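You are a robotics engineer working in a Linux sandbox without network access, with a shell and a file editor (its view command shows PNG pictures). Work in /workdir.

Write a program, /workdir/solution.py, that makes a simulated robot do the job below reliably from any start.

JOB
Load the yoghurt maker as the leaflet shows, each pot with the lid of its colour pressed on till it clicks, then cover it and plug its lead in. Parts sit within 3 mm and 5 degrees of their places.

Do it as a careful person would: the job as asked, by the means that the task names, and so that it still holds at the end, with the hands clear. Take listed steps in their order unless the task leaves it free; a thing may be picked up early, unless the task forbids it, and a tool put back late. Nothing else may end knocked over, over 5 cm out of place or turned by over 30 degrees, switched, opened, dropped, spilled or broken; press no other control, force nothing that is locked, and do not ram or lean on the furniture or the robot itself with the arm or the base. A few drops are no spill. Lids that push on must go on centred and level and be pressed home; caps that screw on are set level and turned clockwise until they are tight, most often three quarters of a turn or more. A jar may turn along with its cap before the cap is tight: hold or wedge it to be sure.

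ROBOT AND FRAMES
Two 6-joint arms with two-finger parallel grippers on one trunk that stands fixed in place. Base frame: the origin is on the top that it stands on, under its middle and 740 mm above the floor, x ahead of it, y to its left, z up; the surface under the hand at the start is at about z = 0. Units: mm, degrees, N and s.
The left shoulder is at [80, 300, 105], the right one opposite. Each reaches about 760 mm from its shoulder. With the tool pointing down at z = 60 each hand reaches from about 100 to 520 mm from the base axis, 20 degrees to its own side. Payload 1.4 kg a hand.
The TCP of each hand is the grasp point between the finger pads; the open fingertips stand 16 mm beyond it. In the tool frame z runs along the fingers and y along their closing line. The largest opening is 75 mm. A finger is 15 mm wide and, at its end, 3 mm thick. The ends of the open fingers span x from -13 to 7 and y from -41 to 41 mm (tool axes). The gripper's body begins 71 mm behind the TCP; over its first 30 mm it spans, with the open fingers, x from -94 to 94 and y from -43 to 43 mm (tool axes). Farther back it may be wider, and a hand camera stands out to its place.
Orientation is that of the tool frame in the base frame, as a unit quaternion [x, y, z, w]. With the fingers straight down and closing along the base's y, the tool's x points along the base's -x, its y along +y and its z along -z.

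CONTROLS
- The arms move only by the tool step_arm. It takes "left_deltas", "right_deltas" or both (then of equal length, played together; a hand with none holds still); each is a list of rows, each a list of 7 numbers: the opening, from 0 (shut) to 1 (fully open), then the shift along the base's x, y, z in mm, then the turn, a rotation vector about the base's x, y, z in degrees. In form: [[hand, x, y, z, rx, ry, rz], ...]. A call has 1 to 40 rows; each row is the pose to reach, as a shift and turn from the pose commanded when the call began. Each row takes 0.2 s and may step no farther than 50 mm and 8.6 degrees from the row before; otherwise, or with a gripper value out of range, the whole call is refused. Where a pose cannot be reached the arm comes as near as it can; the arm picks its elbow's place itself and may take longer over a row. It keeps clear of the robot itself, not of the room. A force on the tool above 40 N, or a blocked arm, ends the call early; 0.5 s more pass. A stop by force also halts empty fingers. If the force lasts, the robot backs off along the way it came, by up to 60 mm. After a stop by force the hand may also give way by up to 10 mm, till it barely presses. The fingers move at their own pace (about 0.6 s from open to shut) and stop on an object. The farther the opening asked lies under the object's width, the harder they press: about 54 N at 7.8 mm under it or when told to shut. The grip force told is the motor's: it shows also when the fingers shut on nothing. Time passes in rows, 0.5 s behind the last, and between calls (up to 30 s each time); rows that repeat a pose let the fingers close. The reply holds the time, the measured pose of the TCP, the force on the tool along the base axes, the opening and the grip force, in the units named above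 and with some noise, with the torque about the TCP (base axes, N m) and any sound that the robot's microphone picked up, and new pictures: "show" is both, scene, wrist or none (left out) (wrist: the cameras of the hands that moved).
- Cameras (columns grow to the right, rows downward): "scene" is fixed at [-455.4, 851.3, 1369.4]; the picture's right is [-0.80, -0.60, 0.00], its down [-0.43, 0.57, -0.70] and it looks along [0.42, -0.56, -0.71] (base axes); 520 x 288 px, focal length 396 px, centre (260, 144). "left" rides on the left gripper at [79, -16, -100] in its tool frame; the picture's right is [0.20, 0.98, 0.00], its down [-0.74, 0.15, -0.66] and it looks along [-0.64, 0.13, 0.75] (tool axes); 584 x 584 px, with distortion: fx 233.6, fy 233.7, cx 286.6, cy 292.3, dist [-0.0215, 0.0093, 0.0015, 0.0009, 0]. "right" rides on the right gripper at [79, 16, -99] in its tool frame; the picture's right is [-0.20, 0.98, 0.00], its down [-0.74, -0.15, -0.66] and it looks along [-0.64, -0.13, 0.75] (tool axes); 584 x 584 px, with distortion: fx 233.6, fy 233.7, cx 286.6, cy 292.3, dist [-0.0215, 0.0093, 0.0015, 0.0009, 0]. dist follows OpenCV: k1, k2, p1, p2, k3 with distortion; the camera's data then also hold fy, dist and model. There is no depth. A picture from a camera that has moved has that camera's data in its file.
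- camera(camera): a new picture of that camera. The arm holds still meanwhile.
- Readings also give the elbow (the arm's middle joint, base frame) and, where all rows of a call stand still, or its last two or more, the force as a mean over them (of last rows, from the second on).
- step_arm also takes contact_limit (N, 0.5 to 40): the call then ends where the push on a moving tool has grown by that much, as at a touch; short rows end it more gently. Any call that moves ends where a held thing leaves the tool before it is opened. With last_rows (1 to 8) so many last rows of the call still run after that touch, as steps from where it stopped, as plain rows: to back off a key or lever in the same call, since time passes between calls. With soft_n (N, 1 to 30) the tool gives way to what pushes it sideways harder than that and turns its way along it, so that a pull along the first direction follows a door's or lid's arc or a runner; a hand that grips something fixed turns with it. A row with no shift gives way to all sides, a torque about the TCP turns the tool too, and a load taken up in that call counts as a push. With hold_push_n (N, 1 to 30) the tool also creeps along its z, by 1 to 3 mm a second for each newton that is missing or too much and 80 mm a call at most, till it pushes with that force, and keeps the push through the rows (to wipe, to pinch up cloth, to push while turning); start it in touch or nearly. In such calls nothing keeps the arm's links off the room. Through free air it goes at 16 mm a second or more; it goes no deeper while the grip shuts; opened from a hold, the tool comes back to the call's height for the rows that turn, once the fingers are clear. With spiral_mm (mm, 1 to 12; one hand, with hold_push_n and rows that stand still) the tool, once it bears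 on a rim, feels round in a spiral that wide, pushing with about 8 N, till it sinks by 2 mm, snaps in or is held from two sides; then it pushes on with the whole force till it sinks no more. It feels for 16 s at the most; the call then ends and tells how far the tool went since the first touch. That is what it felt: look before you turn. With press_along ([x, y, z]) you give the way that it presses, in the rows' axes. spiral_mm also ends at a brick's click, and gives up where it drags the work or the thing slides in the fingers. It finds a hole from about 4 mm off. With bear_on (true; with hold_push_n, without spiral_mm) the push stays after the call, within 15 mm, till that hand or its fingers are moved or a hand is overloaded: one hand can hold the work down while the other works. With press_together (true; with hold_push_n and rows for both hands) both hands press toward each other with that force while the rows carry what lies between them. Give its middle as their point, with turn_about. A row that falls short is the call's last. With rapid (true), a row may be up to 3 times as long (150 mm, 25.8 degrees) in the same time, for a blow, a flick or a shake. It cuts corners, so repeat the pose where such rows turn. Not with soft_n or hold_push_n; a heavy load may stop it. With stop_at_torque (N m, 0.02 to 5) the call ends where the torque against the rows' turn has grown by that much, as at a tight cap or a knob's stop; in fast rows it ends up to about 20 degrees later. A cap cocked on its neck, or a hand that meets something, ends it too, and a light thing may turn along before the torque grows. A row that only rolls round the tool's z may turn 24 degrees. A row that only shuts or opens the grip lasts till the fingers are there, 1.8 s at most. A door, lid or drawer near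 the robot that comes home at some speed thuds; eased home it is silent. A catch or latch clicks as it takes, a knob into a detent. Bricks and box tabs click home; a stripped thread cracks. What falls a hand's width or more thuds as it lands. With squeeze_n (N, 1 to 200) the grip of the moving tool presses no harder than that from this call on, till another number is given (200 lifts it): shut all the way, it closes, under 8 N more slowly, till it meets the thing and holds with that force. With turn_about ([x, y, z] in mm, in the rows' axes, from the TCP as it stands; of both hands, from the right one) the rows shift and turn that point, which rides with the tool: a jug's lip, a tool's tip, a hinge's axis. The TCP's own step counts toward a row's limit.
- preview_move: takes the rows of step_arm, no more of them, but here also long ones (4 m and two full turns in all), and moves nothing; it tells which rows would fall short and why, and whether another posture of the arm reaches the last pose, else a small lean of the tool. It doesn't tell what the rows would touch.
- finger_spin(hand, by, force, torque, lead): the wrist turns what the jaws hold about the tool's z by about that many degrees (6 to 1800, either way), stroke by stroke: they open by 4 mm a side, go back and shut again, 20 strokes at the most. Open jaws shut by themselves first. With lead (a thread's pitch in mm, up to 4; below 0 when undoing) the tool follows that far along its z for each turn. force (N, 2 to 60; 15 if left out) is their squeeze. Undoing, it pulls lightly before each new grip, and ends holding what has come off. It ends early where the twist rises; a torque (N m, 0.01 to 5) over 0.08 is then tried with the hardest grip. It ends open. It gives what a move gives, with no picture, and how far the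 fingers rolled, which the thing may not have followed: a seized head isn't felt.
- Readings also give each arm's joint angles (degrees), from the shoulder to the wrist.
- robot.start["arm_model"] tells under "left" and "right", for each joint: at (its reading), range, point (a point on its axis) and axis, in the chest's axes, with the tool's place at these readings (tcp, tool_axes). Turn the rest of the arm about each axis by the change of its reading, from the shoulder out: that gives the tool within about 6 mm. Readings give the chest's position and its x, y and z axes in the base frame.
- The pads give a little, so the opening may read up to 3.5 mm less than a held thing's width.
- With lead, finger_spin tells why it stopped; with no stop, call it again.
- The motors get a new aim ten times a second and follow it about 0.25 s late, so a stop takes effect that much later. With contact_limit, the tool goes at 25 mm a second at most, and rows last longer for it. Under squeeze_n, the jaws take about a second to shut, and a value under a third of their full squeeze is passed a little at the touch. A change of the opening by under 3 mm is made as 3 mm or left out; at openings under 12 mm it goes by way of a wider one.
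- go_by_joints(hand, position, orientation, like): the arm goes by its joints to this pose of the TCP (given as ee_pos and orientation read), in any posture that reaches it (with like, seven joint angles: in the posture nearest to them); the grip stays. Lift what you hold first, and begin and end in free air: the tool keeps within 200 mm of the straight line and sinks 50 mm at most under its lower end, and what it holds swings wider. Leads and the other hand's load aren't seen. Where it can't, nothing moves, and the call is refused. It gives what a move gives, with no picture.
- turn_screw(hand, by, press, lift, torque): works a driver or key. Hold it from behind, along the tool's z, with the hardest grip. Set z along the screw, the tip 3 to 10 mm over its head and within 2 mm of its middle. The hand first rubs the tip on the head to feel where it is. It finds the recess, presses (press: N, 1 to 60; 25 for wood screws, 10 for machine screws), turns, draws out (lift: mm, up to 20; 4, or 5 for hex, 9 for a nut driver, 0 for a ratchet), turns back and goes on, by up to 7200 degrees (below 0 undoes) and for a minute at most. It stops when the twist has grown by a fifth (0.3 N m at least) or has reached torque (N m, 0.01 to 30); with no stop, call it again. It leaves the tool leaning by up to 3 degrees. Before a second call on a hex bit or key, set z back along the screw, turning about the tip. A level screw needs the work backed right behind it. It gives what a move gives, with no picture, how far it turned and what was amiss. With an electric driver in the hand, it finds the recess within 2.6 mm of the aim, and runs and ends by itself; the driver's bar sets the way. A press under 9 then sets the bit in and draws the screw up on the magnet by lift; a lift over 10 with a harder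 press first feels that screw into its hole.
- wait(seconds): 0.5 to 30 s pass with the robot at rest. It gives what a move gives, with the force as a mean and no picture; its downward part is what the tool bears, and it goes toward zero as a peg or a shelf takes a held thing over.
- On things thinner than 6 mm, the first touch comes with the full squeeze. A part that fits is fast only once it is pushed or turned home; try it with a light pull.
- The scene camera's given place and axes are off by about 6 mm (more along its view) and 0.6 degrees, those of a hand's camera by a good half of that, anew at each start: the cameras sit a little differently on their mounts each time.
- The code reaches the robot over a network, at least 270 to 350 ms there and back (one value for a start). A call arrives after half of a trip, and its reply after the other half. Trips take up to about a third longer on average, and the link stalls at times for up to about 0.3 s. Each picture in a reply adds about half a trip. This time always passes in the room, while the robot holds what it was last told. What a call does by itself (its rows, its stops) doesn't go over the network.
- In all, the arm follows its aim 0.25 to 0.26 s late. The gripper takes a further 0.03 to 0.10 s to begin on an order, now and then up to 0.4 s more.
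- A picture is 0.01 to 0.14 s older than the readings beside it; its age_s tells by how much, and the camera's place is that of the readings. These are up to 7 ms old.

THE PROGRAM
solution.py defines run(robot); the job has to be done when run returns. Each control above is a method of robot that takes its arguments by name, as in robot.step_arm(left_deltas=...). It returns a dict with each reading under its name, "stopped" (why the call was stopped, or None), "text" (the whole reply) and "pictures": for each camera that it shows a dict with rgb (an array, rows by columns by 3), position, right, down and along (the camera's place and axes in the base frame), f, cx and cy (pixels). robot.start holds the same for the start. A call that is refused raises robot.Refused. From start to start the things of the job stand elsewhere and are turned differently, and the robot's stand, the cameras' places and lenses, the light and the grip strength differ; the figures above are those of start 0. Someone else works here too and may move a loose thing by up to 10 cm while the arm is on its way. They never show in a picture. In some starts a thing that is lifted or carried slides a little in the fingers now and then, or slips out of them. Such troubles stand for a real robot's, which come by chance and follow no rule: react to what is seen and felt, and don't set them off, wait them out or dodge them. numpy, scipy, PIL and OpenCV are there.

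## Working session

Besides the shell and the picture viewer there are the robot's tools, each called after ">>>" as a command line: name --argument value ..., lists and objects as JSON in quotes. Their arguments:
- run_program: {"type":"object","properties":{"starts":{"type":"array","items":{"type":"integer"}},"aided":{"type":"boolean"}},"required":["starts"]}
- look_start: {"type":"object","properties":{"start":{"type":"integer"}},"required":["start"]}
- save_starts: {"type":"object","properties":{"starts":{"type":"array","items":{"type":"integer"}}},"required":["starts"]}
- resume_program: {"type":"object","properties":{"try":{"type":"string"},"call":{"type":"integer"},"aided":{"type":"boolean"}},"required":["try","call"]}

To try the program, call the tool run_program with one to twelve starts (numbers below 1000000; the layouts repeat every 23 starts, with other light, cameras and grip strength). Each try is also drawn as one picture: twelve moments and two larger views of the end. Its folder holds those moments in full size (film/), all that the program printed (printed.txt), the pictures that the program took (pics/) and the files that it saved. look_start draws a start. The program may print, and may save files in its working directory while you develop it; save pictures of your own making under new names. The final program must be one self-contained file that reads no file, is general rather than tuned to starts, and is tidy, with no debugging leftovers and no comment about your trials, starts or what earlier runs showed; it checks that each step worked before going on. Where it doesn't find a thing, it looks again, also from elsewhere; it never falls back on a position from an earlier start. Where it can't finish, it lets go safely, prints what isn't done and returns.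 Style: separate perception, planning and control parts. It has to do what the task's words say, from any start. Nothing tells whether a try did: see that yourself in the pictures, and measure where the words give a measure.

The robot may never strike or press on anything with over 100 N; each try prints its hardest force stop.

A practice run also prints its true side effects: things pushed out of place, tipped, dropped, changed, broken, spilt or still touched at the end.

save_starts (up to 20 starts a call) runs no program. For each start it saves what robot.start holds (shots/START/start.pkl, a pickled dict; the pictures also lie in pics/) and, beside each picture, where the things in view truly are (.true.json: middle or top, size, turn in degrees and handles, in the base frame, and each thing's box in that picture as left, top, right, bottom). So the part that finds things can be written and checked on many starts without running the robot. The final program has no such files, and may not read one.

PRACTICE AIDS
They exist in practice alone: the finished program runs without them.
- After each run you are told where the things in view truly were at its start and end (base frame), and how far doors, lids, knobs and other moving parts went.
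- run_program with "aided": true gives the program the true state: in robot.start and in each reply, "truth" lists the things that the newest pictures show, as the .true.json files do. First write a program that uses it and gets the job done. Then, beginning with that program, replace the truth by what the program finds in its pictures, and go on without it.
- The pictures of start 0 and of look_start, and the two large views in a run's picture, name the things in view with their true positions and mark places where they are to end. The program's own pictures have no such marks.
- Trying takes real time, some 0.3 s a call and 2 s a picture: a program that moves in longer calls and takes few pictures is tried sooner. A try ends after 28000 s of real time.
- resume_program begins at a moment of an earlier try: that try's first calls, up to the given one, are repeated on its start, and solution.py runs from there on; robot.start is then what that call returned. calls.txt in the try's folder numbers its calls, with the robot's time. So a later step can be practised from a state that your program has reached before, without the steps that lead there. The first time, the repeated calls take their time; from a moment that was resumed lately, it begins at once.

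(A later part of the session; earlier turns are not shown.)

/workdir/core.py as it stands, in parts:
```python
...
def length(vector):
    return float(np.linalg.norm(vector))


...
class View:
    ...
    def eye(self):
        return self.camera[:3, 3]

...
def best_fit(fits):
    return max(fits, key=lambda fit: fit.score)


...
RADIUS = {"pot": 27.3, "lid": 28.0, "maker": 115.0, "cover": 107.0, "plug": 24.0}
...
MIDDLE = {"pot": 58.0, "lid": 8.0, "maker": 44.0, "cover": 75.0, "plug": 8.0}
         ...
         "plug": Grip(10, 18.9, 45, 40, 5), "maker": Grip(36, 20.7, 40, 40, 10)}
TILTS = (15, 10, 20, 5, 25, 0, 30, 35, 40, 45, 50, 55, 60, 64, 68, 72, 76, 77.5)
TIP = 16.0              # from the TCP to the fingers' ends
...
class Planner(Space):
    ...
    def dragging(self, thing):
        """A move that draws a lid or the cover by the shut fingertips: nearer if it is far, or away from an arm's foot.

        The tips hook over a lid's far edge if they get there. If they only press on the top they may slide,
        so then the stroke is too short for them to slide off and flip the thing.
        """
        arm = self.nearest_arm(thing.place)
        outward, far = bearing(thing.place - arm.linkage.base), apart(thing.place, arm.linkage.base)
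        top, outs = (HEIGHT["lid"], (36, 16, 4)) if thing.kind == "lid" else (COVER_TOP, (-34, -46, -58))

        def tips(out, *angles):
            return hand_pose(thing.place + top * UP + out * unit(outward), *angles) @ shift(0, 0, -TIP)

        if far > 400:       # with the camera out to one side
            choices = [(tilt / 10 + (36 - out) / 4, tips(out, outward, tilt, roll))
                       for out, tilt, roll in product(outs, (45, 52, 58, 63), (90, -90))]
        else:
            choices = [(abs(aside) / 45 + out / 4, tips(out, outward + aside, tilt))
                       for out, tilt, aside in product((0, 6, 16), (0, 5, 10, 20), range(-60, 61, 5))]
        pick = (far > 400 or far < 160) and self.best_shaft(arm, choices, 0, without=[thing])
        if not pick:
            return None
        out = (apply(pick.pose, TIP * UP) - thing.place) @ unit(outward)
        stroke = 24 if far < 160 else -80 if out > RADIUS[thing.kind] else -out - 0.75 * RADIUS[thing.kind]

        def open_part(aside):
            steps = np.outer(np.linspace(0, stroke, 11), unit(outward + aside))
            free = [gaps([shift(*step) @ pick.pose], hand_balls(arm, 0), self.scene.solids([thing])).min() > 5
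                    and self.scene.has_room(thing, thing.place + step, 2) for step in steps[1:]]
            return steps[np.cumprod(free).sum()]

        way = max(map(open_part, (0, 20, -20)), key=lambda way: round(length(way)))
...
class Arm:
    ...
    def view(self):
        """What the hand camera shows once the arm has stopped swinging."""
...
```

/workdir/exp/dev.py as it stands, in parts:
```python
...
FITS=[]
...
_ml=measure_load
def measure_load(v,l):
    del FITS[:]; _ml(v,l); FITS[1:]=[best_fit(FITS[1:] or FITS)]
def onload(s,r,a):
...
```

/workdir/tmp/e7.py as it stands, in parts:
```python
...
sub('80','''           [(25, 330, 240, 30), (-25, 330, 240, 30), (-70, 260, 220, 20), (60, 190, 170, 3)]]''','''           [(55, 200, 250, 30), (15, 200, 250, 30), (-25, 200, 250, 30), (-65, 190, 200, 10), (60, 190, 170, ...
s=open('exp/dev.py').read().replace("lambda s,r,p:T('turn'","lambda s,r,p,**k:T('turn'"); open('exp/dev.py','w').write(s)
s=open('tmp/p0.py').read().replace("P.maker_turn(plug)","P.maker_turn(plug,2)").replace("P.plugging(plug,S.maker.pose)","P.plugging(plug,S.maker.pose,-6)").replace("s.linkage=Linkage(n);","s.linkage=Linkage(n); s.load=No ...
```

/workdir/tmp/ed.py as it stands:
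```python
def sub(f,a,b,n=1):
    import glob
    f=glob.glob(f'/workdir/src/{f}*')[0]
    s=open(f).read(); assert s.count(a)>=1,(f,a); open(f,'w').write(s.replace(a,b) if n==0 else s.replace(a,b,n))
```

```bash
cd /workdir && cat src/45_find.py
```

```text
# =============================================================================
# Perception: finding things in pictures
# =============================================================================

CELL, SIGHT = 5.0, 880.0
GRID = np.stack(np.meshgrid(np.arange(-120, 950, CELL), np.arange(-900, 901, CELL), [0.0], indexing="ij"), -1)[:, :, 0]


def overhead(view, name, z):
    """A colour class as seen from above on a level plane, and where that plane is seen."""
    pixels = view.project(GRID + z * UP)
    seen = view.sample(view.clear, pixels) * (np.linalg.norm(GRID - view.eye, axis=2) < SIGHT)
    return view.sample(view.classes[name], pixels) * seen, seen


def overhead_of_all(views, name, z):
    parts = [overhead(view, name, z) for view in views]
    seen = sum(part[1] for part in parts)
    return sum(part[0] for part in parts) / np.maximum(seen, 1), np.minimum(seen, 1)


def ring_share(layer, inner, outer, least=0.5):
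    """For each cell, the class's share in a ring round it; nan where too little is seen."""
    steps = np.arange(-(outer // CELL), outer // CELL + 1) * CELL
    distance = np.hypot(*np.meshgrid(steps, steps))
    kernel = ((distance >= inner) & (distance <= outer)).astype(np.float32)
    hits, seen = (cv2.filter2D(part, -1, kernel / kernel.sum(), borderType=cv2.BORDER_CONSTANT) for part in layer)
    return np.where(seen > least, hits / np.maximum(seen, 1e-6), np.nan)


def peaks(score, least, apart, most):
    """Places of the best local maxima of a score over the grid."""
    score = cv2.GaussianBlur(np.nan_to_num(score, nan=0.0), (0, 0), 1)
    cells = np.argwhere((score == ndimage.maximum_filter(score, int(apart / CELL))) & (score > least))
    places = []
    for cell in sorted(map(tuple, cells), key=lambda cell: -score[cell]):
        if all(length(GRID[cell] - other) > apart / 2 for other in places):
            places.append(GRID[cell])
    return places[:most]


def round_spots(view, name, z, radius, most, margin=8):
    """Places where a colour class fills a disc and little of the ring round it, the nearest first."""
    layer = overhead(view, name, z)
    inside, around = ring_share(layer, 0, radius), ring_share(layer, radius + margin, radius + margin + 8, 0.3)
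    return sorted(peaks(np.where(inside > 0.6, inside - around, 0), 0.3, 45, most),
                  key=lambda place: length(place - view.eye))


def pot_spots(view):
    """Places with a white disc over them, or with a pale top over something that stands out on the table."""
    table = overhead(view, "table", 6)
    upright = (ring_share(table, 0, 18) < 0.3) & (ring_share(overhead(view, "pale", FILL_LEVEL), 0, 17) > 0.8)
    feet = peaks(np.where(upright, ring_share(table, 31, 39), 0), 0.3, 45, 12)
    return round_spots(view, "white", FILL_LEVEL, 19, 14) + feet


@dataclass(eq=False)
class Sighting:
    """One thing in one picture."""
    view: View
    kind: str
    colour: str
    local: np.ndarray   # its middle in the camera's frame
    yaw: float
    share: float

    @property
    def place(self):
        """Where its sight line puts its foot on the table."""
        ray = self.view.camera[:3, :3] @ self.local
        return (self.view.eye + ray * (MIDDLE[self.kind] - self.view.eye[2]) / ray[2]) * [1, 1, 0]

    @property
    def error(self):
        """How far that place may be off."""
        return 1 + 0.008 * length(self.local) ** 2 / max(self.view.eye[2] - MIDDLE[self.kind], 1)


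def sighting(view, thing, share):
    local = apply(inverse(view.camera) @ thing.pose, MIDDLE[thing.kind] * UP)
    return Sighting(view, thing.kind, thing.colour, local, bearing(thing.pose[:, 0]), share)


def reaches_for(view, place, doubt):
    """Search widths in pixels that narrow down from a doubt in mm."""
    widest = 2 + 1.2 * doubt * view.focal[0] / length(view.eye - place)
    return [reach for reach in (24, 16, 10, 6, 4) if reach < widest + 2] + [3, 2, 2]


def fit_standing(view, thing, doubt, rise, enough=2.0):
    """A thing on the table as this picture has it, with the share of its edges found; None if it is not there.

    Its colours have to be right too, unless enough of its edges are found.
    """
    freedom = [doubt, doubt, rise, 0, 0, 12 if thing.kind == "plug" else 0]
    fit = fit_edges(view, thing.edges, thing.pose, freedom, reaches_for(view, thing.place, doubt))
    found = replace(thing, pose=fit.pose)
    stands = fit.share > 0.63 and fit.count >= 14 and abs(found.place[2]) < 4 + 3 * rise
    return (found, fit.share) if stands and (fit.share > enough or looks_right(view, found)) else None


def plug_ways(view, place):
    """The likeliest turns of a plug lying here: its lead leaves at the tail."""
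    def evidence(yaw):
        pose = standing(place, yaw)
        body = [(x, y, 10) for x in (-12, 0, 12) for y in (-6, 0, 6)] + [(22, 0, 8), (-22, 0, 8), (-30, 0, 5)]
        around = [(x, y, 4) for x in (-10, 0, 10) for y in (-19, 19)] + [(40, y, 4) for y in (-8, 0, 8)]
        return np.nan_to_num(view.share("dark", apply(pose, body)) - view.share("dark", apply(pose, around)))

    best = max(range(0, 360, 15), key=evidence)
    return best, best + 180


def has_lead(view, plug):
    """Whether more that is dark lies behind the plug than before it."""
    def dark(x):
        points = [(x * ahead, y, 4) for ahead in (36, 42, 48, 54) for y in range(-14, 15, 2)]
        return np.nan_to_num(1 - view.share("table", apply(plug.pose, points)))

    return dark(-1) > dark(1) + 0.03


def candidates(view):
    """Guesses at things in a picture, as lists of alternatives."""
    for place in pot_spots(view):
        label = place + front(27, (28, 34, 40), view.eye - place)
        colours = [colour for colour in ("yellow", "purple") if view.share(colour, label) > 0.15] or ["white"]
        yield [Thing("pot", colour, standing(place)) for colour in colours]
    for colour in ("yellow", "purple", "white"):
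        for place in round_spots(view, colour, 10, 26, 8):
            yield [Thing("lid", colour, standing(place))]
    for place in round_spots(view, "green", MIDDLE["cover"], 13, 4, 20):
        yield [Thing("cover", "green", standing(place))]
    for place in round_spots(view, "dark", 10, 9, 4, 22):
        yield [Thing("plug", "dark", standing(place, yaw)) for yaw in plug_ways(view, place)]


def find_things(view, slack):
    """Sightings of loose things; slack is the doubt in the camera's tilt, in degrees."""
    found, blockers = [], list(view.blockers)
    for guesses in candidates(view):
        rise = 1.5 + math.radians(slack) * length(guesses[0].place - view.eye)
        fits = [fit for fit in (fit_standing(view, guess, rise + 8, rise) for guess in guesses)
                if fit and (fit[0].kind != "plug" or has_lead(view, fit[0]))]
        if fits:
            thing, share = max(fits, key=lambda fit: fit[1])
            found.append(sighting(view, thing, share))
            view.blockers.append(thing.blocker)
    view.blockers = blockers
    return found


def group(sightings, gate):
    """Sort sightings into groups that show the same thing."""
    groups = []
    for one in sorted(sightings, key=lambda one: one.error):
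        near = [(length(one.place - members[0].place), index) for index, members in enumerate(groups)
                if (members[0].kind, members[0].colour) == (one.kind, one.colour)
                and all(other.view is not one.view for other in members)]
        if near and min(near)[0] < gate(one):
            groups[min(near)[1]].append(one)
        else:
            groups.append([one])
    return groups


def fit_maker(view, pose, doubt, shape=maker_edges):
    """The maker's pose in this view, starting from one that may be off by doubt."""
    return fit_edges(view, shape, pose, [doubt, doubt, 2.5, 0.6, 0.6, doubt * 0.7], reaches_for(view, pose[:3, 3], doubt))


def socket_evidence(views, pose):
    """How well a boss and, a quarter turn on, a panel stand out from the maker in this pose."""
    boss = [[x, y, 28.0] for x in (120, 124, 128) for y in (-9, 0, 9)]
    panel = [[x, 119.0, z] for x in (-30, -20, -10, 0, 10, 20, 30) for z in (14, 22, 30)]
    beside = [[x, y, 28.0] for x in (124, 128) for y in (-32, -28, 28, 32)]
    score = 0.0
    for view in views:
        kept, view.blockers = view.blockers, [(pose, RADIUS["maker"], HEIGHT["maker"])]
        score += np.nan_to_num(view.share("table", apply(pose, beside)) - 2 * view.share("table", apply(pose, boss)))
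        score += np.nan_to_num(2 * view.share("green", apply(pose, panel)))
        view.blockers = kept
    return score


def find_maker(views):
    """The empty maker's pose, or None."""
    inside = ring_share(overhead_of_all(views, "pale", DECK), 0, 100)
    around = ring_share(overhead_of_all(views, "table", DECK), 125, 150, 0.3)
    for place in peaks(np.where(inside > 0.6, inside + around, 0), 0.9, 150, 3):
        whole = apply(standing(place), rings((50, 100), DECK))
        best = max(views, key=lambda view: view.sees(whole).mean() / length(view.eye - place))
        fit = max((fit_maker(best, standing(place, yaw), 12) for yaw in range(0, 60, 10)), key=lambda fit: fit.count)
        if fit.share > 0.55 and fit.count > 60:
            pose = standing(fit.pose[:3, 3] * [1, 1, 0], bearing(fit.pose[:, 0]))
            return max((pose @ turn(2, 60 * k) for k in range(6)), key=lambda pose: socket_evidence(views, pose))
    return None


def maker_sightings(views, pose):
    """For every other outer well, its sightings in the views that show the maker well."""
    fits = [(view, fit_maker(view, pose, 6)) for view in views]
    return [[sighting(view, Thing("maker", "white", fit.pose @ shift(*well)), fit.share)
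             for view, fit in fits if fit.share > 0.55 and fit.count > 70] for well in WELLS[1::2]]
```

```bash
cd /workdir && PYTHONPATH=tmp python3 - <<'EOF'
from ed import sub
sub('45','''        """How far that place may be off."""
        return 1 + 0.008 * length(self.local) ** 2 / max(self.view.eye[2] - MIDDLE[self.kind], 1)''',
'''        """How far that place may be off, by the camera's tilt and, if it is low, by its height."""
        distance, height = length(self.local), max(self.view.eye[2] - MIDDLE[self.kind], 1)
        return 1 + (0.008 * distance + 10 * max(0.0, 1 - height / 100)) * distance / height''')
sub('65','64, 68, 72, 76, 77.5)','64, 68, 72)')
sub('65','''        The tips hook over a lid's far edge if they get there. If they only press on the top they may slide,
        so then the stroke is too short for them to slide off and flip the thing.''','''        The tips hook over a lid's far edge if they get there. If they only press on its top they may slide,
        so then the stroke is too short for them to slide off and flip it.''')
sub('65','(tilt / 10 + (36 - out) / 4, tips(out, outward, tilt, roll))','(tilt / 10 + (outs[0] - out) / 4, tips(out, outward, tilt, roll))')
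sub('65','stroke = 24 if far < 160 else -80 if out > RADIUS[thing.kind] else -out - 0.75 * RADIUS[thing.kind]','stroke = 24 if far < 160 else -out - 20 if 0 < out < RADIUS["lid"] else -80')
s=open('exp/dev.py').read()
s=s.replace("del FITS[:]; _ml(v,l); FITS[1:]=[best_fit(FITS[1:] or FITS)]","del FITS[:]; _ml(v,l); FITS[1:]=[best_fit(FITS[1:] or FITS)] if FITS else []")
open('exp/dev.py','w').write(s)
EOF
./mk 042_start13 16 18
```

```text
666 1196s STEP 16 put_cover_on () cpu135
```

>>> resume_program --try "042_start13" --call 666 --aided true

```text
start 13: the program ran to its end; ended at 1515 s after 168 calls; force stops 0; side effects: none; picture: runs/051_start13/film.png
truly, at the start (base frame, mm): yoghurt maker middle [396.0, 180.0, 26.0], turned -135.0 degrees; plain yoghurt pot middle [109.0, -18.0, 32.0], turned 49.0 degrees; damson yoghurt pot middle [209.0, 76.0, 32.0], turned 75.0 degrees; quince yoghurt pot middle [287.0, -27.0, 32.0], turned -60.0 degrees; damson yoghurt pot middle [523.0, 57.0, 32.0], turned 28.0 degrees; quince yoghurt pot middle [95.0, 122.0, 32.0], turned 38.0 degrees; damson yoghurt pot middle [161.0, -87.0, 32.0], turned 83.0 degrees; quince yoghurt pot middle [351.0, -112.0, 32.0], turned -12.0 degrees; clear cover middle [784.0, 320.0, 42.0], turned -128.0 degrees; white pot lid middle [647.0, 422.0, 8.0], turned -139.0 degrees; purple pot lid middle [646.0, 613.0, 8.0], turned -18.0 degrees; yellow pot lid middle [466.0, 490.0, 8.0], turned -171.0 degrees; purple pot lid middle [279.0, 393.0, 8.0], turned -70.0 degrees; yellow pot lid middle [257.0, -162.0, 8.0], turned -117.0 degrees; purple pot lid middle [520.0, 403.0, 8.0], turned -116.0 degrees; yellow pot lid middle [706.0, 527.0, 8.0], turned 108.0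 degrees
truly, at the end (base frame, mm): yoghurt maker middle [395.0, 172.0, 26.0], turned -114.0 degrees; quince yoghurt pot middle [422.0, 229.0, 56.0], turned -32.0 degrees; damson yoghurt pot middle [465.0, 173.0, 56.0], turned 39.0 degrees; damson yoghurt pot middle [351.0, 222.0, 56.0], turned 143.0 degrees; clear cover middle [395.0, 163.0, 86.0], turned -119.0 degrees; white pot lid middle [395.0, 164.0, 84.0], turned -171.0 degrees; purple pot lid middle [465.0, 173.0, 84.0], turned -121.0 degrees; yellow pot lid middle [422.0, 229.0, 84.0], turned 140.0 degrees; purple pot lid middle [351.0, 222.0, 84.0], turned -122.0 degrees; yellow pot lid middle [323.0, 156.0, 84.0], turned -78.0 degrees; purple pot lid middle [365.0, 98.0, 84.0], turned -145.0 degrees; yellow pot lid middle [438.0, 107.0, 84.0], turned 125.0 degrees; lead plug middle [453.0, 299.0, 23.0], turned 157.0 degrees; succulent middle [194.0, -435.0, 53.0], turned 3.0 degrees
672 put_cover_on () the cover is no longer where it was
The maker is loaded, covered and plugged in.
calls 834 time 1514.8 cpu 12
```

```bash
cd /workdir && ./trc 051_start13 666 900 | grep -v drift | cut -c1-150 | head -80
```

```text
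666 0s STEP 16 put_cover_on () cpu1
666 0s plan 1 drag left cover [813.6 314.1   0. ] t58/90 [733.6 312.6   0. ] 14.9
669 1210s  confirm cover True [799.  315.7  -4. ] 0.82/41 ([784., 320.,   0.]), 0)
669 1210s plan 1 drag left cover [799.  315.7  -4. ] t52/90 [719. 314.  -4.] 14.5
672 1214s  confirm cover False [799.  315.7  -4. ] 0.37/20 ([784., 320.,   0.]), 0)
672 1214s TROUBLE put_cover_on the cover is no longer where it was
674 1217s plan 1 drag left cover [799.  315.7  -4. ] t52/-90 [719. 314.  -4.] 14.5
678 1230s plan 1 drag left cover [841.8 308.6   0. ] t63/90 [761.8 307.7   0. ] 18.4
681 1242s  confirm cover True [828.9 319.3   6.7] 0.64/35 ([802., 318.,   0.]), 0)
681 1242s plan 1 drag left cover [828.9 319.3   6.7] t63/90 [749.  317.3   6.7] 15.4
684 1246s  confirm cover True [828.  321.8   6.7] 0.70/38 ([802., 318.,   0.]), 0)
702 1269s  sink 0.99 off [ 0.7 -0.6] F [2.2 0.2 6. ]
703 1271s   bear 7.0 [ 3.3  0.1 -1.9 -0.1 -1.1 -0.1] [-5.3 -0.2  9.6] False
704 1272s   bear 7.0 [ 3.4 -0.6 -2.6 -0.1 -1.4 -0.2] [-4.4  0.2 10.1] False
705 1274s   bear 7.0 [ 7.1 -0.3 -3.1 -0.  -3.2  0.1] [ 4.1 -0.2  6.5] False
706 1276s   bear 7.0 [ 7.2  1.  -3.3  0.2 -2.9  0.4] [5.8 0.2 7.4] False
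707 1277s   bear 7.0 [ 7.1  1.4 -3.2  0.3 -2.9  0.5] [7.3 0.2 7.6] False
708 1279s   bear 7.0 [ 7.   0.8 -3.2  0.4 -2.6  0.5] [6.  0.6 6.5] False
709 1280s   bear 7.0 [ 6.6  1.  -3.2  0.4 -2.5  0.6] [ 5.4 -0.8  6.5] False
710 1282s   bear 7.0 [ 5.9  1.4 -3.5  0.4 -2.4  0.6] [ 5.4 -0.6  6.7] False
711 1284s   bear 7.0 [ 5.8  0.8 -3.4  0.5 -2.2  0.6] [ 5.6 -0.1  6.9] False
712 1285s   bear 7.0 [ 6.1  0.3 -3.4  0.5 -2.2  0.6] [ 4.5 -0.3  6.9] False
713 1288s   bear 0 [ 4.1  0.2  1.1  0.2 -2.   0.3] [ 1.4  0.4 -0.5] False
714 1289s lookout [768.7 318.4   6.7]
716 1299s  confirm cover True [768.7 313.7   6.2] 0.91/53 ([753., 315.,   0.]), 0)
716 1299s plan 1 stage left cover [768.7 313.7   6.2] t64/0 [345. 420.   0.] 8.2
719 1309s  confirm cover True [772.4 313.9  13.1] 0.95/42 ([753., 315.,   0.]), 0)
719 1309s plan 1 stage left cover [772.4 313.9  13.1] t68/0 [345. 420.   0.] 8.5
722 1315s  confirm cover True [771.1 314.1  10.2] 0.98/43 ([753., 315.,   0.]), 0)
729 1324s  sink -0.54 off [-0.2  0.3] F [0.4 0.4 1. ]
733 1330s  load [-2.   0.  79.9] pitch 67.72 lean 1.85 [756.3 312.4  58.3]  w 30.9 ([738., 314.,  44.]), 2)
736 1347s  load [-2.   0.  79.9] pitch 67.72 lean 1.37 [342.5 416.2 161.7]  w 30.9 ([331., 415., 158.]), 1)
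738 1354s  load [-2.   0.  79.9] pitch 67.72 lean 2.27 [338.3 417.2  26.1]  w 30.9 ([327., 416.,  22.]), 2)
747 1365s  sink 3.1 off [ 1.1 -0.1] F [ 3.7 -0.6  5.7]
751 1371s plan 1 fit left cover [346.7 420.2   0. ] t25/0 [408.1 166.8  46.3] 1.64
753 1376s  confirm cover True [345.2 420.5   0.9] 0.84/37 ([333., 419.,   0.]), 0)
753 1376s plan 1 fit left cover [345.2 420.5   0.9] t25/0 [408.1 166.8  46.3] 1.64
756 1380s  confirm cover True [345.7 420.2   0.7] 0.91/40 ([333., 419.,   0.]), 0)
762 1388s  sink 0.11 off [-0.1 -0.5] F [-0.4 -0.4  1.1]
766 1394s  load [ 0.3 -0.  76.1] pitch 24.44 lean 0.13 [344.5 419.5  49.8] 1.00/26 1.00/26 w 31.1 ([332., 419.,  49.]), 0)
768 1404s  load [ 0.3 -0.  76.2] pitch 24.28 lean 0.16 [406.2 165.9 142.7] 1.00/25 1.00/25 w 31.1 ([395., 165., 141.]), 1)
768 1404s  maker True [408.1 164.1  -0.2] 66.32 0.61/181 n2 ([395. , 161.6,   0. ]), 66.0)
770 1408s  load [ 0.3 -0.  76.2] pitch 24.18 lean 1.08 [403.4 165.6 112.3] 0.96/24 0.96/24 w 31.1 ([393., 165., 110.]), 2)
770 1408s  maker True [407.7 163.2   0.6] 66.16 0.61/184 n2 ([395. , 161.6,   0. ]), 66.0)
773 1412s  load [ 0.1 -0.  76.3] pitch 24.1 lean 0.15 [407.7 163.1 103.2] 1.00/26 1.00/26 w 31.1 ([396., 163., 101.]), 1)
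773 1412s  maker True [408.4 163.4   0.3] 66.1 0.63/189 n2 ([395. , 161.6,   0. ]), 66.0)
786 1428s  sink 0.83 off [-1.6  0.5] F [-1.1  0.5  8.5]
790 1434s  admit True 0.68/30 [-1.4 -0.1  0.9] ([395., 163.,  44.]), 0)
790 1434s STEP 17 plug_in () cpu10
792 1440s  confirm plug True [479.5 356.8  -2.4] 0.96/47 ([464., 356.,   0.]), 90)
794 1445s  confirm plug True [479.9 356.5  -3.3] 0.94/44 ([464., 356.,   0.]), 90)
800 1453s  sink 2.82 off [ 0.1 -0.2] F [ 3.1  0.6 10.9]
804 1459s  load [-0.2  0.3 11.6] pitch 4.95 lean 0.32 [480.7 356.7  33.1] 0.94/15 0.94/15 w 19.0 ([466., 357.,  33.]), 90)
806 1467s  load [-0.4  0.6 11.2] pitch 5.0 lean 2.38 [482.2 327.5  42.3] 0.94/15 0.94/15 w 19.2 ([470., 325.,  42.]), 92)
806 1467s  socket True [459.5 287.    0.4] 0.84/41 0.88/43
810 1472s  load [-0.4  0.7 11.2] pitch 5.05 lean 2.29 [474.2 321.2  31.9] 1.00/15 1.00/15 w 19.2 ([462., 319.,  32.]), 92)
810 1472s  socket True [459.3 286.3   0.4] 0.91/40 0.91/40
814 1477s  sink -0.03 off [-0.   0.8] F [3.4 0.3 0.3]
815 1478s   bear 1 [ 5.3 12.2  3.  -0.1 -0.1 -0. ] [-2.9  0.2 -0.9] False
816 1480s   bear 3 [ 3.   8.7  1.  -0.4  0.3 -0.1] [2.9 2.  0.6] False
817 1482s   bear 6 [ 1.9  6.5  0.4  0.2  0.4 -0.5] [4.6 6.5 0.7] False
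818 1483s   bear 6 [ 3.1  6.2 -0.2  0.5 -0.  -0.5] [4.5 6.7 1.4] False
819 1485s   bear 6 [ 2.9  6.1 -0.1  0.5 -0.3 -0.4] [5.  7.1 2.2] False
820 1486s   bear 6 [ 2.5  4.6 -0.8  0.7 -0.2 -0.5] [ 2.9  4.6 -2.3] False
821 1488s   bear 6 [ 2.1  4.3  0.3  0.7 -0.2 -0.5] [4.4 6.8 1.8] False
822 1489s   bear 6 [ 1.8  4.1  1.5  0.7 -0.3 -0.5] [3.4 7.8 3.6] False
823 1491s   bear 9 [ 1.4  3.1  1.5  1.1 -0.3 -0.9] [0.8 9.5 1.4] False
824 1492s   bear 12 [-0.6 -0.1  1.9  0.7 -0.1 -0.8] [ 6.7 11.5  6.1] False
825 1494s   bear 15 [-1.4 -2.5  1.6  0.8 -0.3 -1.1] [ 6.9 16.1  6.3] False
826 1496s ! heard: snap
826 1496s   bear 18 [-3.3 -6.8  1.   1.  -0.  -1.6] [ 8.1 17.7  8.5] True
827 1499s   bear 0 [-0.6 -1.5  1.7  1.7 -1.  -0.8] [3.4 1.3 3.4] True
831 1504s  admit True 0.65/31 [-0.1 -2.  -0.7] ([453., 299.,  15.]), 90)
832 1513s ! left hand : row 36 (row 36: joint 4 at its end (1 is at the shoulder); short by 6.0 mm and 0.0 degrees)
834 1515s ! left hand : row 1 (row 1: joint 4 at its end (1 is at the shoulder); short by 8.0 mm and 1.0 degrees)
```

```bash
cd /workdir && wc -l src/* && cat src/75_handle.py
```

```text
    22 src/10_head.py
   167 src/20_geometry.py
   224 src/30_view.py
   198 src/40_shapes.py
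   208 src/45_find.py
    98 src/50_calibrate.py
   180 src/55_scene.py
   226 src/60_room.py
   204 src/65_plan.py
   145 src/70_control.py
   328 src/75_handle.py
   184 src/80_job.py
  2184 total
# =============================================================================
# Control: handling things
# =============================================================================

class Handler:
    """Takes things and sets them down, checking each move by eye and by feel."""

    def __init__(self, arms, scene, planner):
        self.arms, self.scene, self.planner = arms, scene, planner
        self.way_back = None    # the shaft from which the held thing came
        self.maker_slid = 0.0   # how far the plug has pushed the maker

    def go(self, arm, end, then=()):
        opening = arm.opening if arm.load else arm.asked_opening
        arm.follow(self.planner.route(arm, end, opening, arm.load) + list(then))

    def park(self, arm):
        if apart(arm.tool[:3, 3], rest_pose(arm)[:3, 3]) > 30:
            self.go(arm, rest_pose(arm))

    def travel(self, arm, end, opening=None, then=()):
        """Go to a pose at the height of travel, with the other arm out of the way, and look."""
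        for other in self.arms:
            if other is not arm:
                self.park(other)
        if opening is not None:
            arm.asked_opening = opening
        self.go(arm, end, then)
        return arm.view()

    def descend(self, arm, shaft, height, opening=None):
        return self.travel(arm, shaft.top, opening, shaft.between(shaft.height, min(height, shaft.height)))

    def look_at(self, place, arm=None):
        view = self.travel(*self.planner.lookout(place, arm), FULL_OPENING)
        self.scene.take_in(view)
        for thing in self.scene.loose:
            if apart(thing.place, place) < 40:
                self.scene.confirm(view, thing, 12)

    def inspect(self, move):
        """Hover over a thing and measure it and its neighbours. False if it is not there."""
        view = self.travel(move.arm, move.pick.top, move.pick.opening or FULL_OPENING)
        self.scene.take_in(view)
        if move.thing in self.scene.loose and self.scene.confirm(view, move.thing, 8):
            return True
        self.scene.forget(move.thing)
        return False

    def is_allowed(self, move):
        try:
            path = self.planner.route(move.arm, move.pick.top, move.pick.opening)[::-3][:30][::-1]
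        except Trouble:
            return False
        return move.arm.may_follow(path + [raised(move.pick.pose, -3)], move.pick.opening)

    def vetted(self, arm, plan):
        """The best move that plan() gives, leaving out any that the robot would not let this hovering arm make."""
        for _ in range(8):
            move = plan()
            if move is None or move.arm is not arm:
                break
            if self.is_allowed(move):
                return move
            self.planner.shun(move)
        return None

    def close_in(self, move):
        """Come down near a thing and measure it again. Returns the shaft to it."""
        arm, thing, shaft = move.arm, move.thing, move.pick
        hold, top = inverse(thing.pose) @ shaft.pose, thing.place[2] + HEIGHT[thing.kind]
        near = max(top + 45 - shaft.pose[2, 3], top + 10 - (shaft.pose @ arm.calibration.mount)[2, 3])
        if not self.scene.confirm(self.descend(arm, shaft, near, shaft.opening), thing, 5):
            raise Trouble(f"the {thing.name} is no longer where it was")
        shaft = replace(shaft, pose=thing.pose @ hold)
        arm.settle(shaft.at(top + 22 - shaft.pose[2, 3]), within=1.0)
        return shaft

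    def grip(self, arm, shaft, kind):
        """Sink to the foot of a shaft and shut the fingers on what is there."""
        if arm.sink(shaft) > 6:
            raise Trouble(f"the fingers met something on their way to the {kind}")
        arm.set_opening(0)
        if not arm.holds(kind):
            raise Trouble(f"the fingers missed the {kind}")

    def pick_up(self, move, lift=60.0):
        arm, thing = move.arm, move.thing
        shaft = self.close_in(move)
        self.grip(arm, shaft, thing.kind)
        arm.load, self.way_back = replace(thing, pose=pose_in_hand(arm.tool, thing)), shaft
        self.scene.lifted(thing)
        arm.nudge(shaft.at(20))
        arm.follow(shaft.between(30, min(lift, shaft.height)))
        self.check_load(arm)

    def check_load(self, arm):
        """Measure how the held thing sits in the fingers. Returns the picture, and the thing in the base frame."""
        view = arm.view()
        if not arm.holds(arm.load.kind):
            raise Trouble(f"the {arm.load.name} has slipped out of the fingers")
        measure_load(view, arm.load)
        return view, replace(arm.load, pose=view.tool @ arm.load.pose)

    def let_go(self, arm, shaft):
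        """Open the fingers, rise from the thing and look."""
        arm.set_opening(GRIPS[arm.load.kind].release)
        arm.load = None
        arm.nudge(raised(arm.tool, 22))
        arm.follow(shaft.between(35, max(35.0, min(65.0, shaft.height))))
        return arm.view()

    def set_down(self, arm, shaft):
        """Stand the held thing on the table at the foot of a shaft."""
        self.descend(arm, shaft, 30)
        self.check_load(arm)
        arm.settle(shaft.at(15), within=3.0)
        if arm.sink(shaft, beyond=20) > 15:
            raise Trouble(f"something is in the way of the {arm.load.name}")
        thing = replace(arm.load, pose=arm.tool @ arm.load.pose, error=4.0)
        thing.pose = standing(thing.place * [1, 1, 0], bearing(thing.pose[:, 0]))
        self.scene.loose.append(thing)
        self.let_go(arm, shaft)

    def stage(self, move):
        """Take a thing to a free place."""
        arm = move.arm
        self.pick_up(move)
        shaft = self.planner.drop_site(arm, arm.load, move.goal)
        if shaft:
            self.travel(arm, shaft.top)
            self.scene.take_in(*self.check_load(arm))
        if not shaft or not self.scene.has_room(arm.load, move.goal):
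            shaft = self.way_back
        self.set_down(arm, shaft)

    def drag(self, move):
        """Draw a thing over the table under the shut fingertips."""
        arm, thing = move.arm, move.thing
        shaft = self.close_in(move)
        lead, way = arm.lead(), (move.goal - thing.place) * [1, 1, 0]
        arm.sink(shaft, beyond=8)
        for pose in [shaft.pose] * 2 + line(shaft.pose, shift(*way) @ shaft.pose, 10):
            arm.bear(pose, -UP, DRAG_FORCE, lead)
        arm.bear(pose, -UP, 0, lead)
        thing.pose, thing.error = shift(*(0.75 * way)) @ thing.pose, 12.0
        arm.follow(line(arm.tool, raised(arm.tool, 50)))
        self.look_at(thing.place, arm)

    def find_maker_again(self, arm, held=None, doubt=5.0):
        """Measure the maker from where the hand is; if it has been moved, look for it."""
        if not self.scene.track_maker(arm.view(), held, doubt):
            raise Trouble("the maker is not where it was")

    def turn_maker(self, angle, home):
        """Turn the empty maker by one stroke, and bring it back towards its home place."""
        move = self.planner.stroke(angle)
        arm, maker = move.arm, move.thing
        self.travel(arm, move.pick.top, GRIPS["maker"].approach)
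        self.find_maker_again(arm, doubt=8)
        shaft = self.planner.stroke(angle).pick
        hold = inverse(maker.pose) @ shaft.pose
        self.descend(arm, shaft, 45)
        self.find_maker_again(arm)
        shaft = replace(shaft, pose=maker.pose @ hold)
        arm.settle(shaft.at(25), within=1.0)
        self.grip(arm, shaft, "maker")
        hold, end = inverse(maker.pose) @ arm.tool, standing((*home[:2], maker.place[2]), bearing(maker.pose[:, 0]) + angle)
        for _ in range(2):
            arm.nudge(raised(maker.pose, 4) @ hold)
        for pose in line(maker.pose, end, 20, 12):
            arm.nudge(raised(pose, 4) @ hold)
        maker.pose = standing((*(arm.tool @ inverse(hold))[:2, 3], end[2, 3]), bearing((arm.tool @ inverse(hold))[:, 0]))
        arm.follow([maker.pose @ hold])
        arm.set_opening(GRIPS["maker"].release)
        arm.follow(self.planner.way_up(arm, hand_balls(arm, arm.opening)))
        self.find_maker_again(arm, doubt=12)

    def bring(self, arm, seat, entry):
        """Carry the held thing to over its seat in the maker. Returns the shaft to the seat."""
        def plan():
            for drop in (0, 4):     # what is held low down falls the last bit
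                shaft = self.planner.drop_site(arm, arm.load, apply(self.scene.maker.pose, seat + drop * UP))
                if shaft:
                    return shaft
            raise Trouble(f"there is no room to fit the {arm.load.name} in this grip")

        self.travel(arm, plan().top)
        self.find_maker_again(arm, self.check_load(arm)[1], doubt=8)
        shaft = plan()
        self.descend(arm, shaft, entry + 12)
        return shaft

    def line_up(self, arm, shaft, seat, entry):
        """Steer the held thing by eye to the entry height straight over a seat. Returns the corrected shaft."""
        heading = bearing((shaft.pose @ arm.load.pose)[:, 0])
        for _ in range(3):
            self.find_maker_again(arm, self.check_load(arm)[1])
            shaft = replace(shaft, pose=standing(apply(self.scene.maker.pose, seat), heading) @ inverse(arm.load.pose))
            miss = difference(shaft.at(entry), arm.tool)
            arm.settle(shaft.at(entry))
            if length(miss[:2]) < 2.5 and miss[2] < 6:
                break
        return shaft

    def insert(self, arm, seat, entry, depth):
        """Lower the held thing to within a depth of its seat, feeling round for the way in if it lands on a rim.

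        Returns the shaft to the seat, and the motors' lead in free air.
        """
        shaft = self.bring(arm, seat, entry)
        for x, y in ((0, 0), (0, 0), (2.5, 0), (-2.5, 0), (0, 2.5), (0, -2.5)):
            shaft = self.line_up(arm, shaft, seat + (x, y, 0), entry)
            lead, arm.snapped = arm.lead(), False
            if arm.sink(shaft, beyond=10) < depth:
                return shaft, lead
            arm.bear(shaft.pose, -UP, 0, lead)
            arm.nudge(shaft.at(entry + 4))
        raise Trouble(f"the {arm.load.name} does not go down into its place")

    def press_home(self, arm, shaft, lead):
        """Press the held lid down till it snaps on, and ease off. False if it does not."""
        with suppress(Trouble):     # the snap may come with a stop by force
            for force in range(6, 36, 3):
                if not arm.snapped and arm.force[2] < 34:
                    arm.bear(shaft.pose, -UP, force, lead)
        arm.bear(shaft.pose, -UP, 0, lead)
        return arm.snapped

    def offer_plug(self, arm, aside):
        """Carry the held plug to just before and over the socket. Returns the tool's pose for the seated plug."""
        def before(gap, height):    # with the nose a little up, for it droops under a push
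            return self.scene.maker.pose @ shift(gap, aside, height) @ PLUG_SEAT @ turn(1, -2) @ inverse(arm.load.pose)

        if self.maker_slid > 100:
            raise Trouble("the maker slides away from the plug")
        arm.follow(sweep(arm.linkage.base, arm.tool, before(PLUG_NOSE + 22, 26), 15, 4))
        for gap, height in ((10, 14), (4, 10)):
            if not self.scene.track_socket(*self.check_load(arm)):
                raise Trouble("the socket is not to be seen")
            if lean(before(0, 0) @ DOWN) > 8:
                raise Trouble("the plug has swung round in the fingers")
            arm.settle(before(PLUG_NOSE + gap, height), within=1.2)
        arm.sink(Shaft(before(PLUG_NOSE + 3, 3.5)))
        return before(0, 0)

    def enter_socket(self, arm, seated, way, lead):
        """Lean the plug on the socket's face and slide it down into the mouth. Returns the line to push along."""
        goal = raised(seated, 3.5)
        for force in (1, 3, 6):
            arm.bear(goal, way, force, lead)
        on_face = arm.short_of(seated, way)
        for _ in range(10):
            if arm.force[2] > arm.TOUCH + 1 or arm.tool[2, 3] < seated[2, 3] - 3 or arm.short_of(seated, way) < on_face - 2:
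                break
            goal = raised(goal, -1.5)
            arm.bear(goal, way, 6, lead)
        return goal, on_face

    def push_plug(self, arm, seated):
        """Push the plug in till it snaps, rocking it if need be, and ease off. False if it does not snap.

        Under a firm push the plug also bears down on the socket, which holds the maker in its place.
        """
        way, lead, arm.snapped = -self.scene.maker.pose[:3, 0], arm.lead(), False
        goal, on_face = self.enter_socket(arm, seated, way, lead)

        def push(force, rock=(0, 0, 0)):
            """Bear on the plug, giving way to the socket in height and keeping it straight. Returns how far it went."""
            nonlocal goal
            before, down = arm.short_of(seated, way), np.interp(force, (15, 24), (0, 5))
            if not arm.snapped:
                rise = np.clip((arm.force[2] - 4 - down) / 6, -1, 1)
                goal = moved(goal, np.r_[0, 0, rise, 0.5 * difference(arm.tool, seated)[3:]])
                arm.bear(moved(goal, np.r_[0, 0, 0, self.scene.maker.pose[:3, :3] @ rock]), way, force,
                         lead + arm.linkage.give(arm.joints, -down * UP))
            return before - arm.short_of(seated, way)

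        with suppress(Trouble):     # the snap may come with a stop by force
            for force in range(9, 34, 3):
                slides = push(force) > 7 and force > 15
                nose_in = arm.short_of(seated, way) < on_face - 8.5
                if slides or length(arm.force) > 35.5 or force > 21 and not nose_in:
                    break
            for rock in ((0, 3.5, 0), (0, -3.5, 0), (0, 0, 3.5), (0, 0, -3.5)) if nose_in else ():
                if arm.short_of(seated, way) > -60:
                    push(15, rock)
                    push(min(force - 3 * slides, 30), rock)
        arm.bear(goal, way, 0, lead)
        self.note_slide((arm.tool - seated)[:3, 3] * [1, 1, 0] + (0 if arm.snapped else PLUG_NOSE / 2) * way, way)
        if not arm.snapped:
            self.pull_out(arm, goal, -way, lead)
        return arm.snapped

    def note_slide(self, slide, way):
        """Follow the maker if the plug has pushed it along."""
        if slide @ way > 5:
            self.scene.maker.pose = shift(*slide) @ self.scene.maker.pose
            self.maker_slid += length(slide)

    def pull_out(self, arm, goal, way, lead):
        """Draw a plug that has not snapped in straight back till it is clear of the socket."""
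        start = arm.tool
        for force in range(4, 25, 4):
            arm.bear(goal, way, force, lead)
            if arm.short_of(start, way) < -PLUG_NOSE - 5:
                break
        arm.bear(goal, way, 0, lead)

    def recover(self):
        """After trouble: rise clear, with the fingers open unless they still hold their load."""
        for arm in self.arms:
            if arm.load and not arm.holds(arm.load.kind):
                self.scene.hints.append(arm.tool[:3, 3] * [1, 1, 0])
                arm.load = None
            if not arm.load and arm.asked_opening == 0 and arm.opening > 3:
                arm.set_opening(min(FULL_OPENING, arm.opening + 14))
            if not arm.load or arm.load.kind != "plug":
                balls = np.vstack([hand_balls(arm, arm.opening), load_balls(arm.load)])
                arm.follow(self.planner.way_up(arm, balls))

    def put_back(self):
        """Return whatever is held to where it came from."""
        for arm in self.arms:
            if arm.load:
                self.set_down(arm, self.way_back)
```

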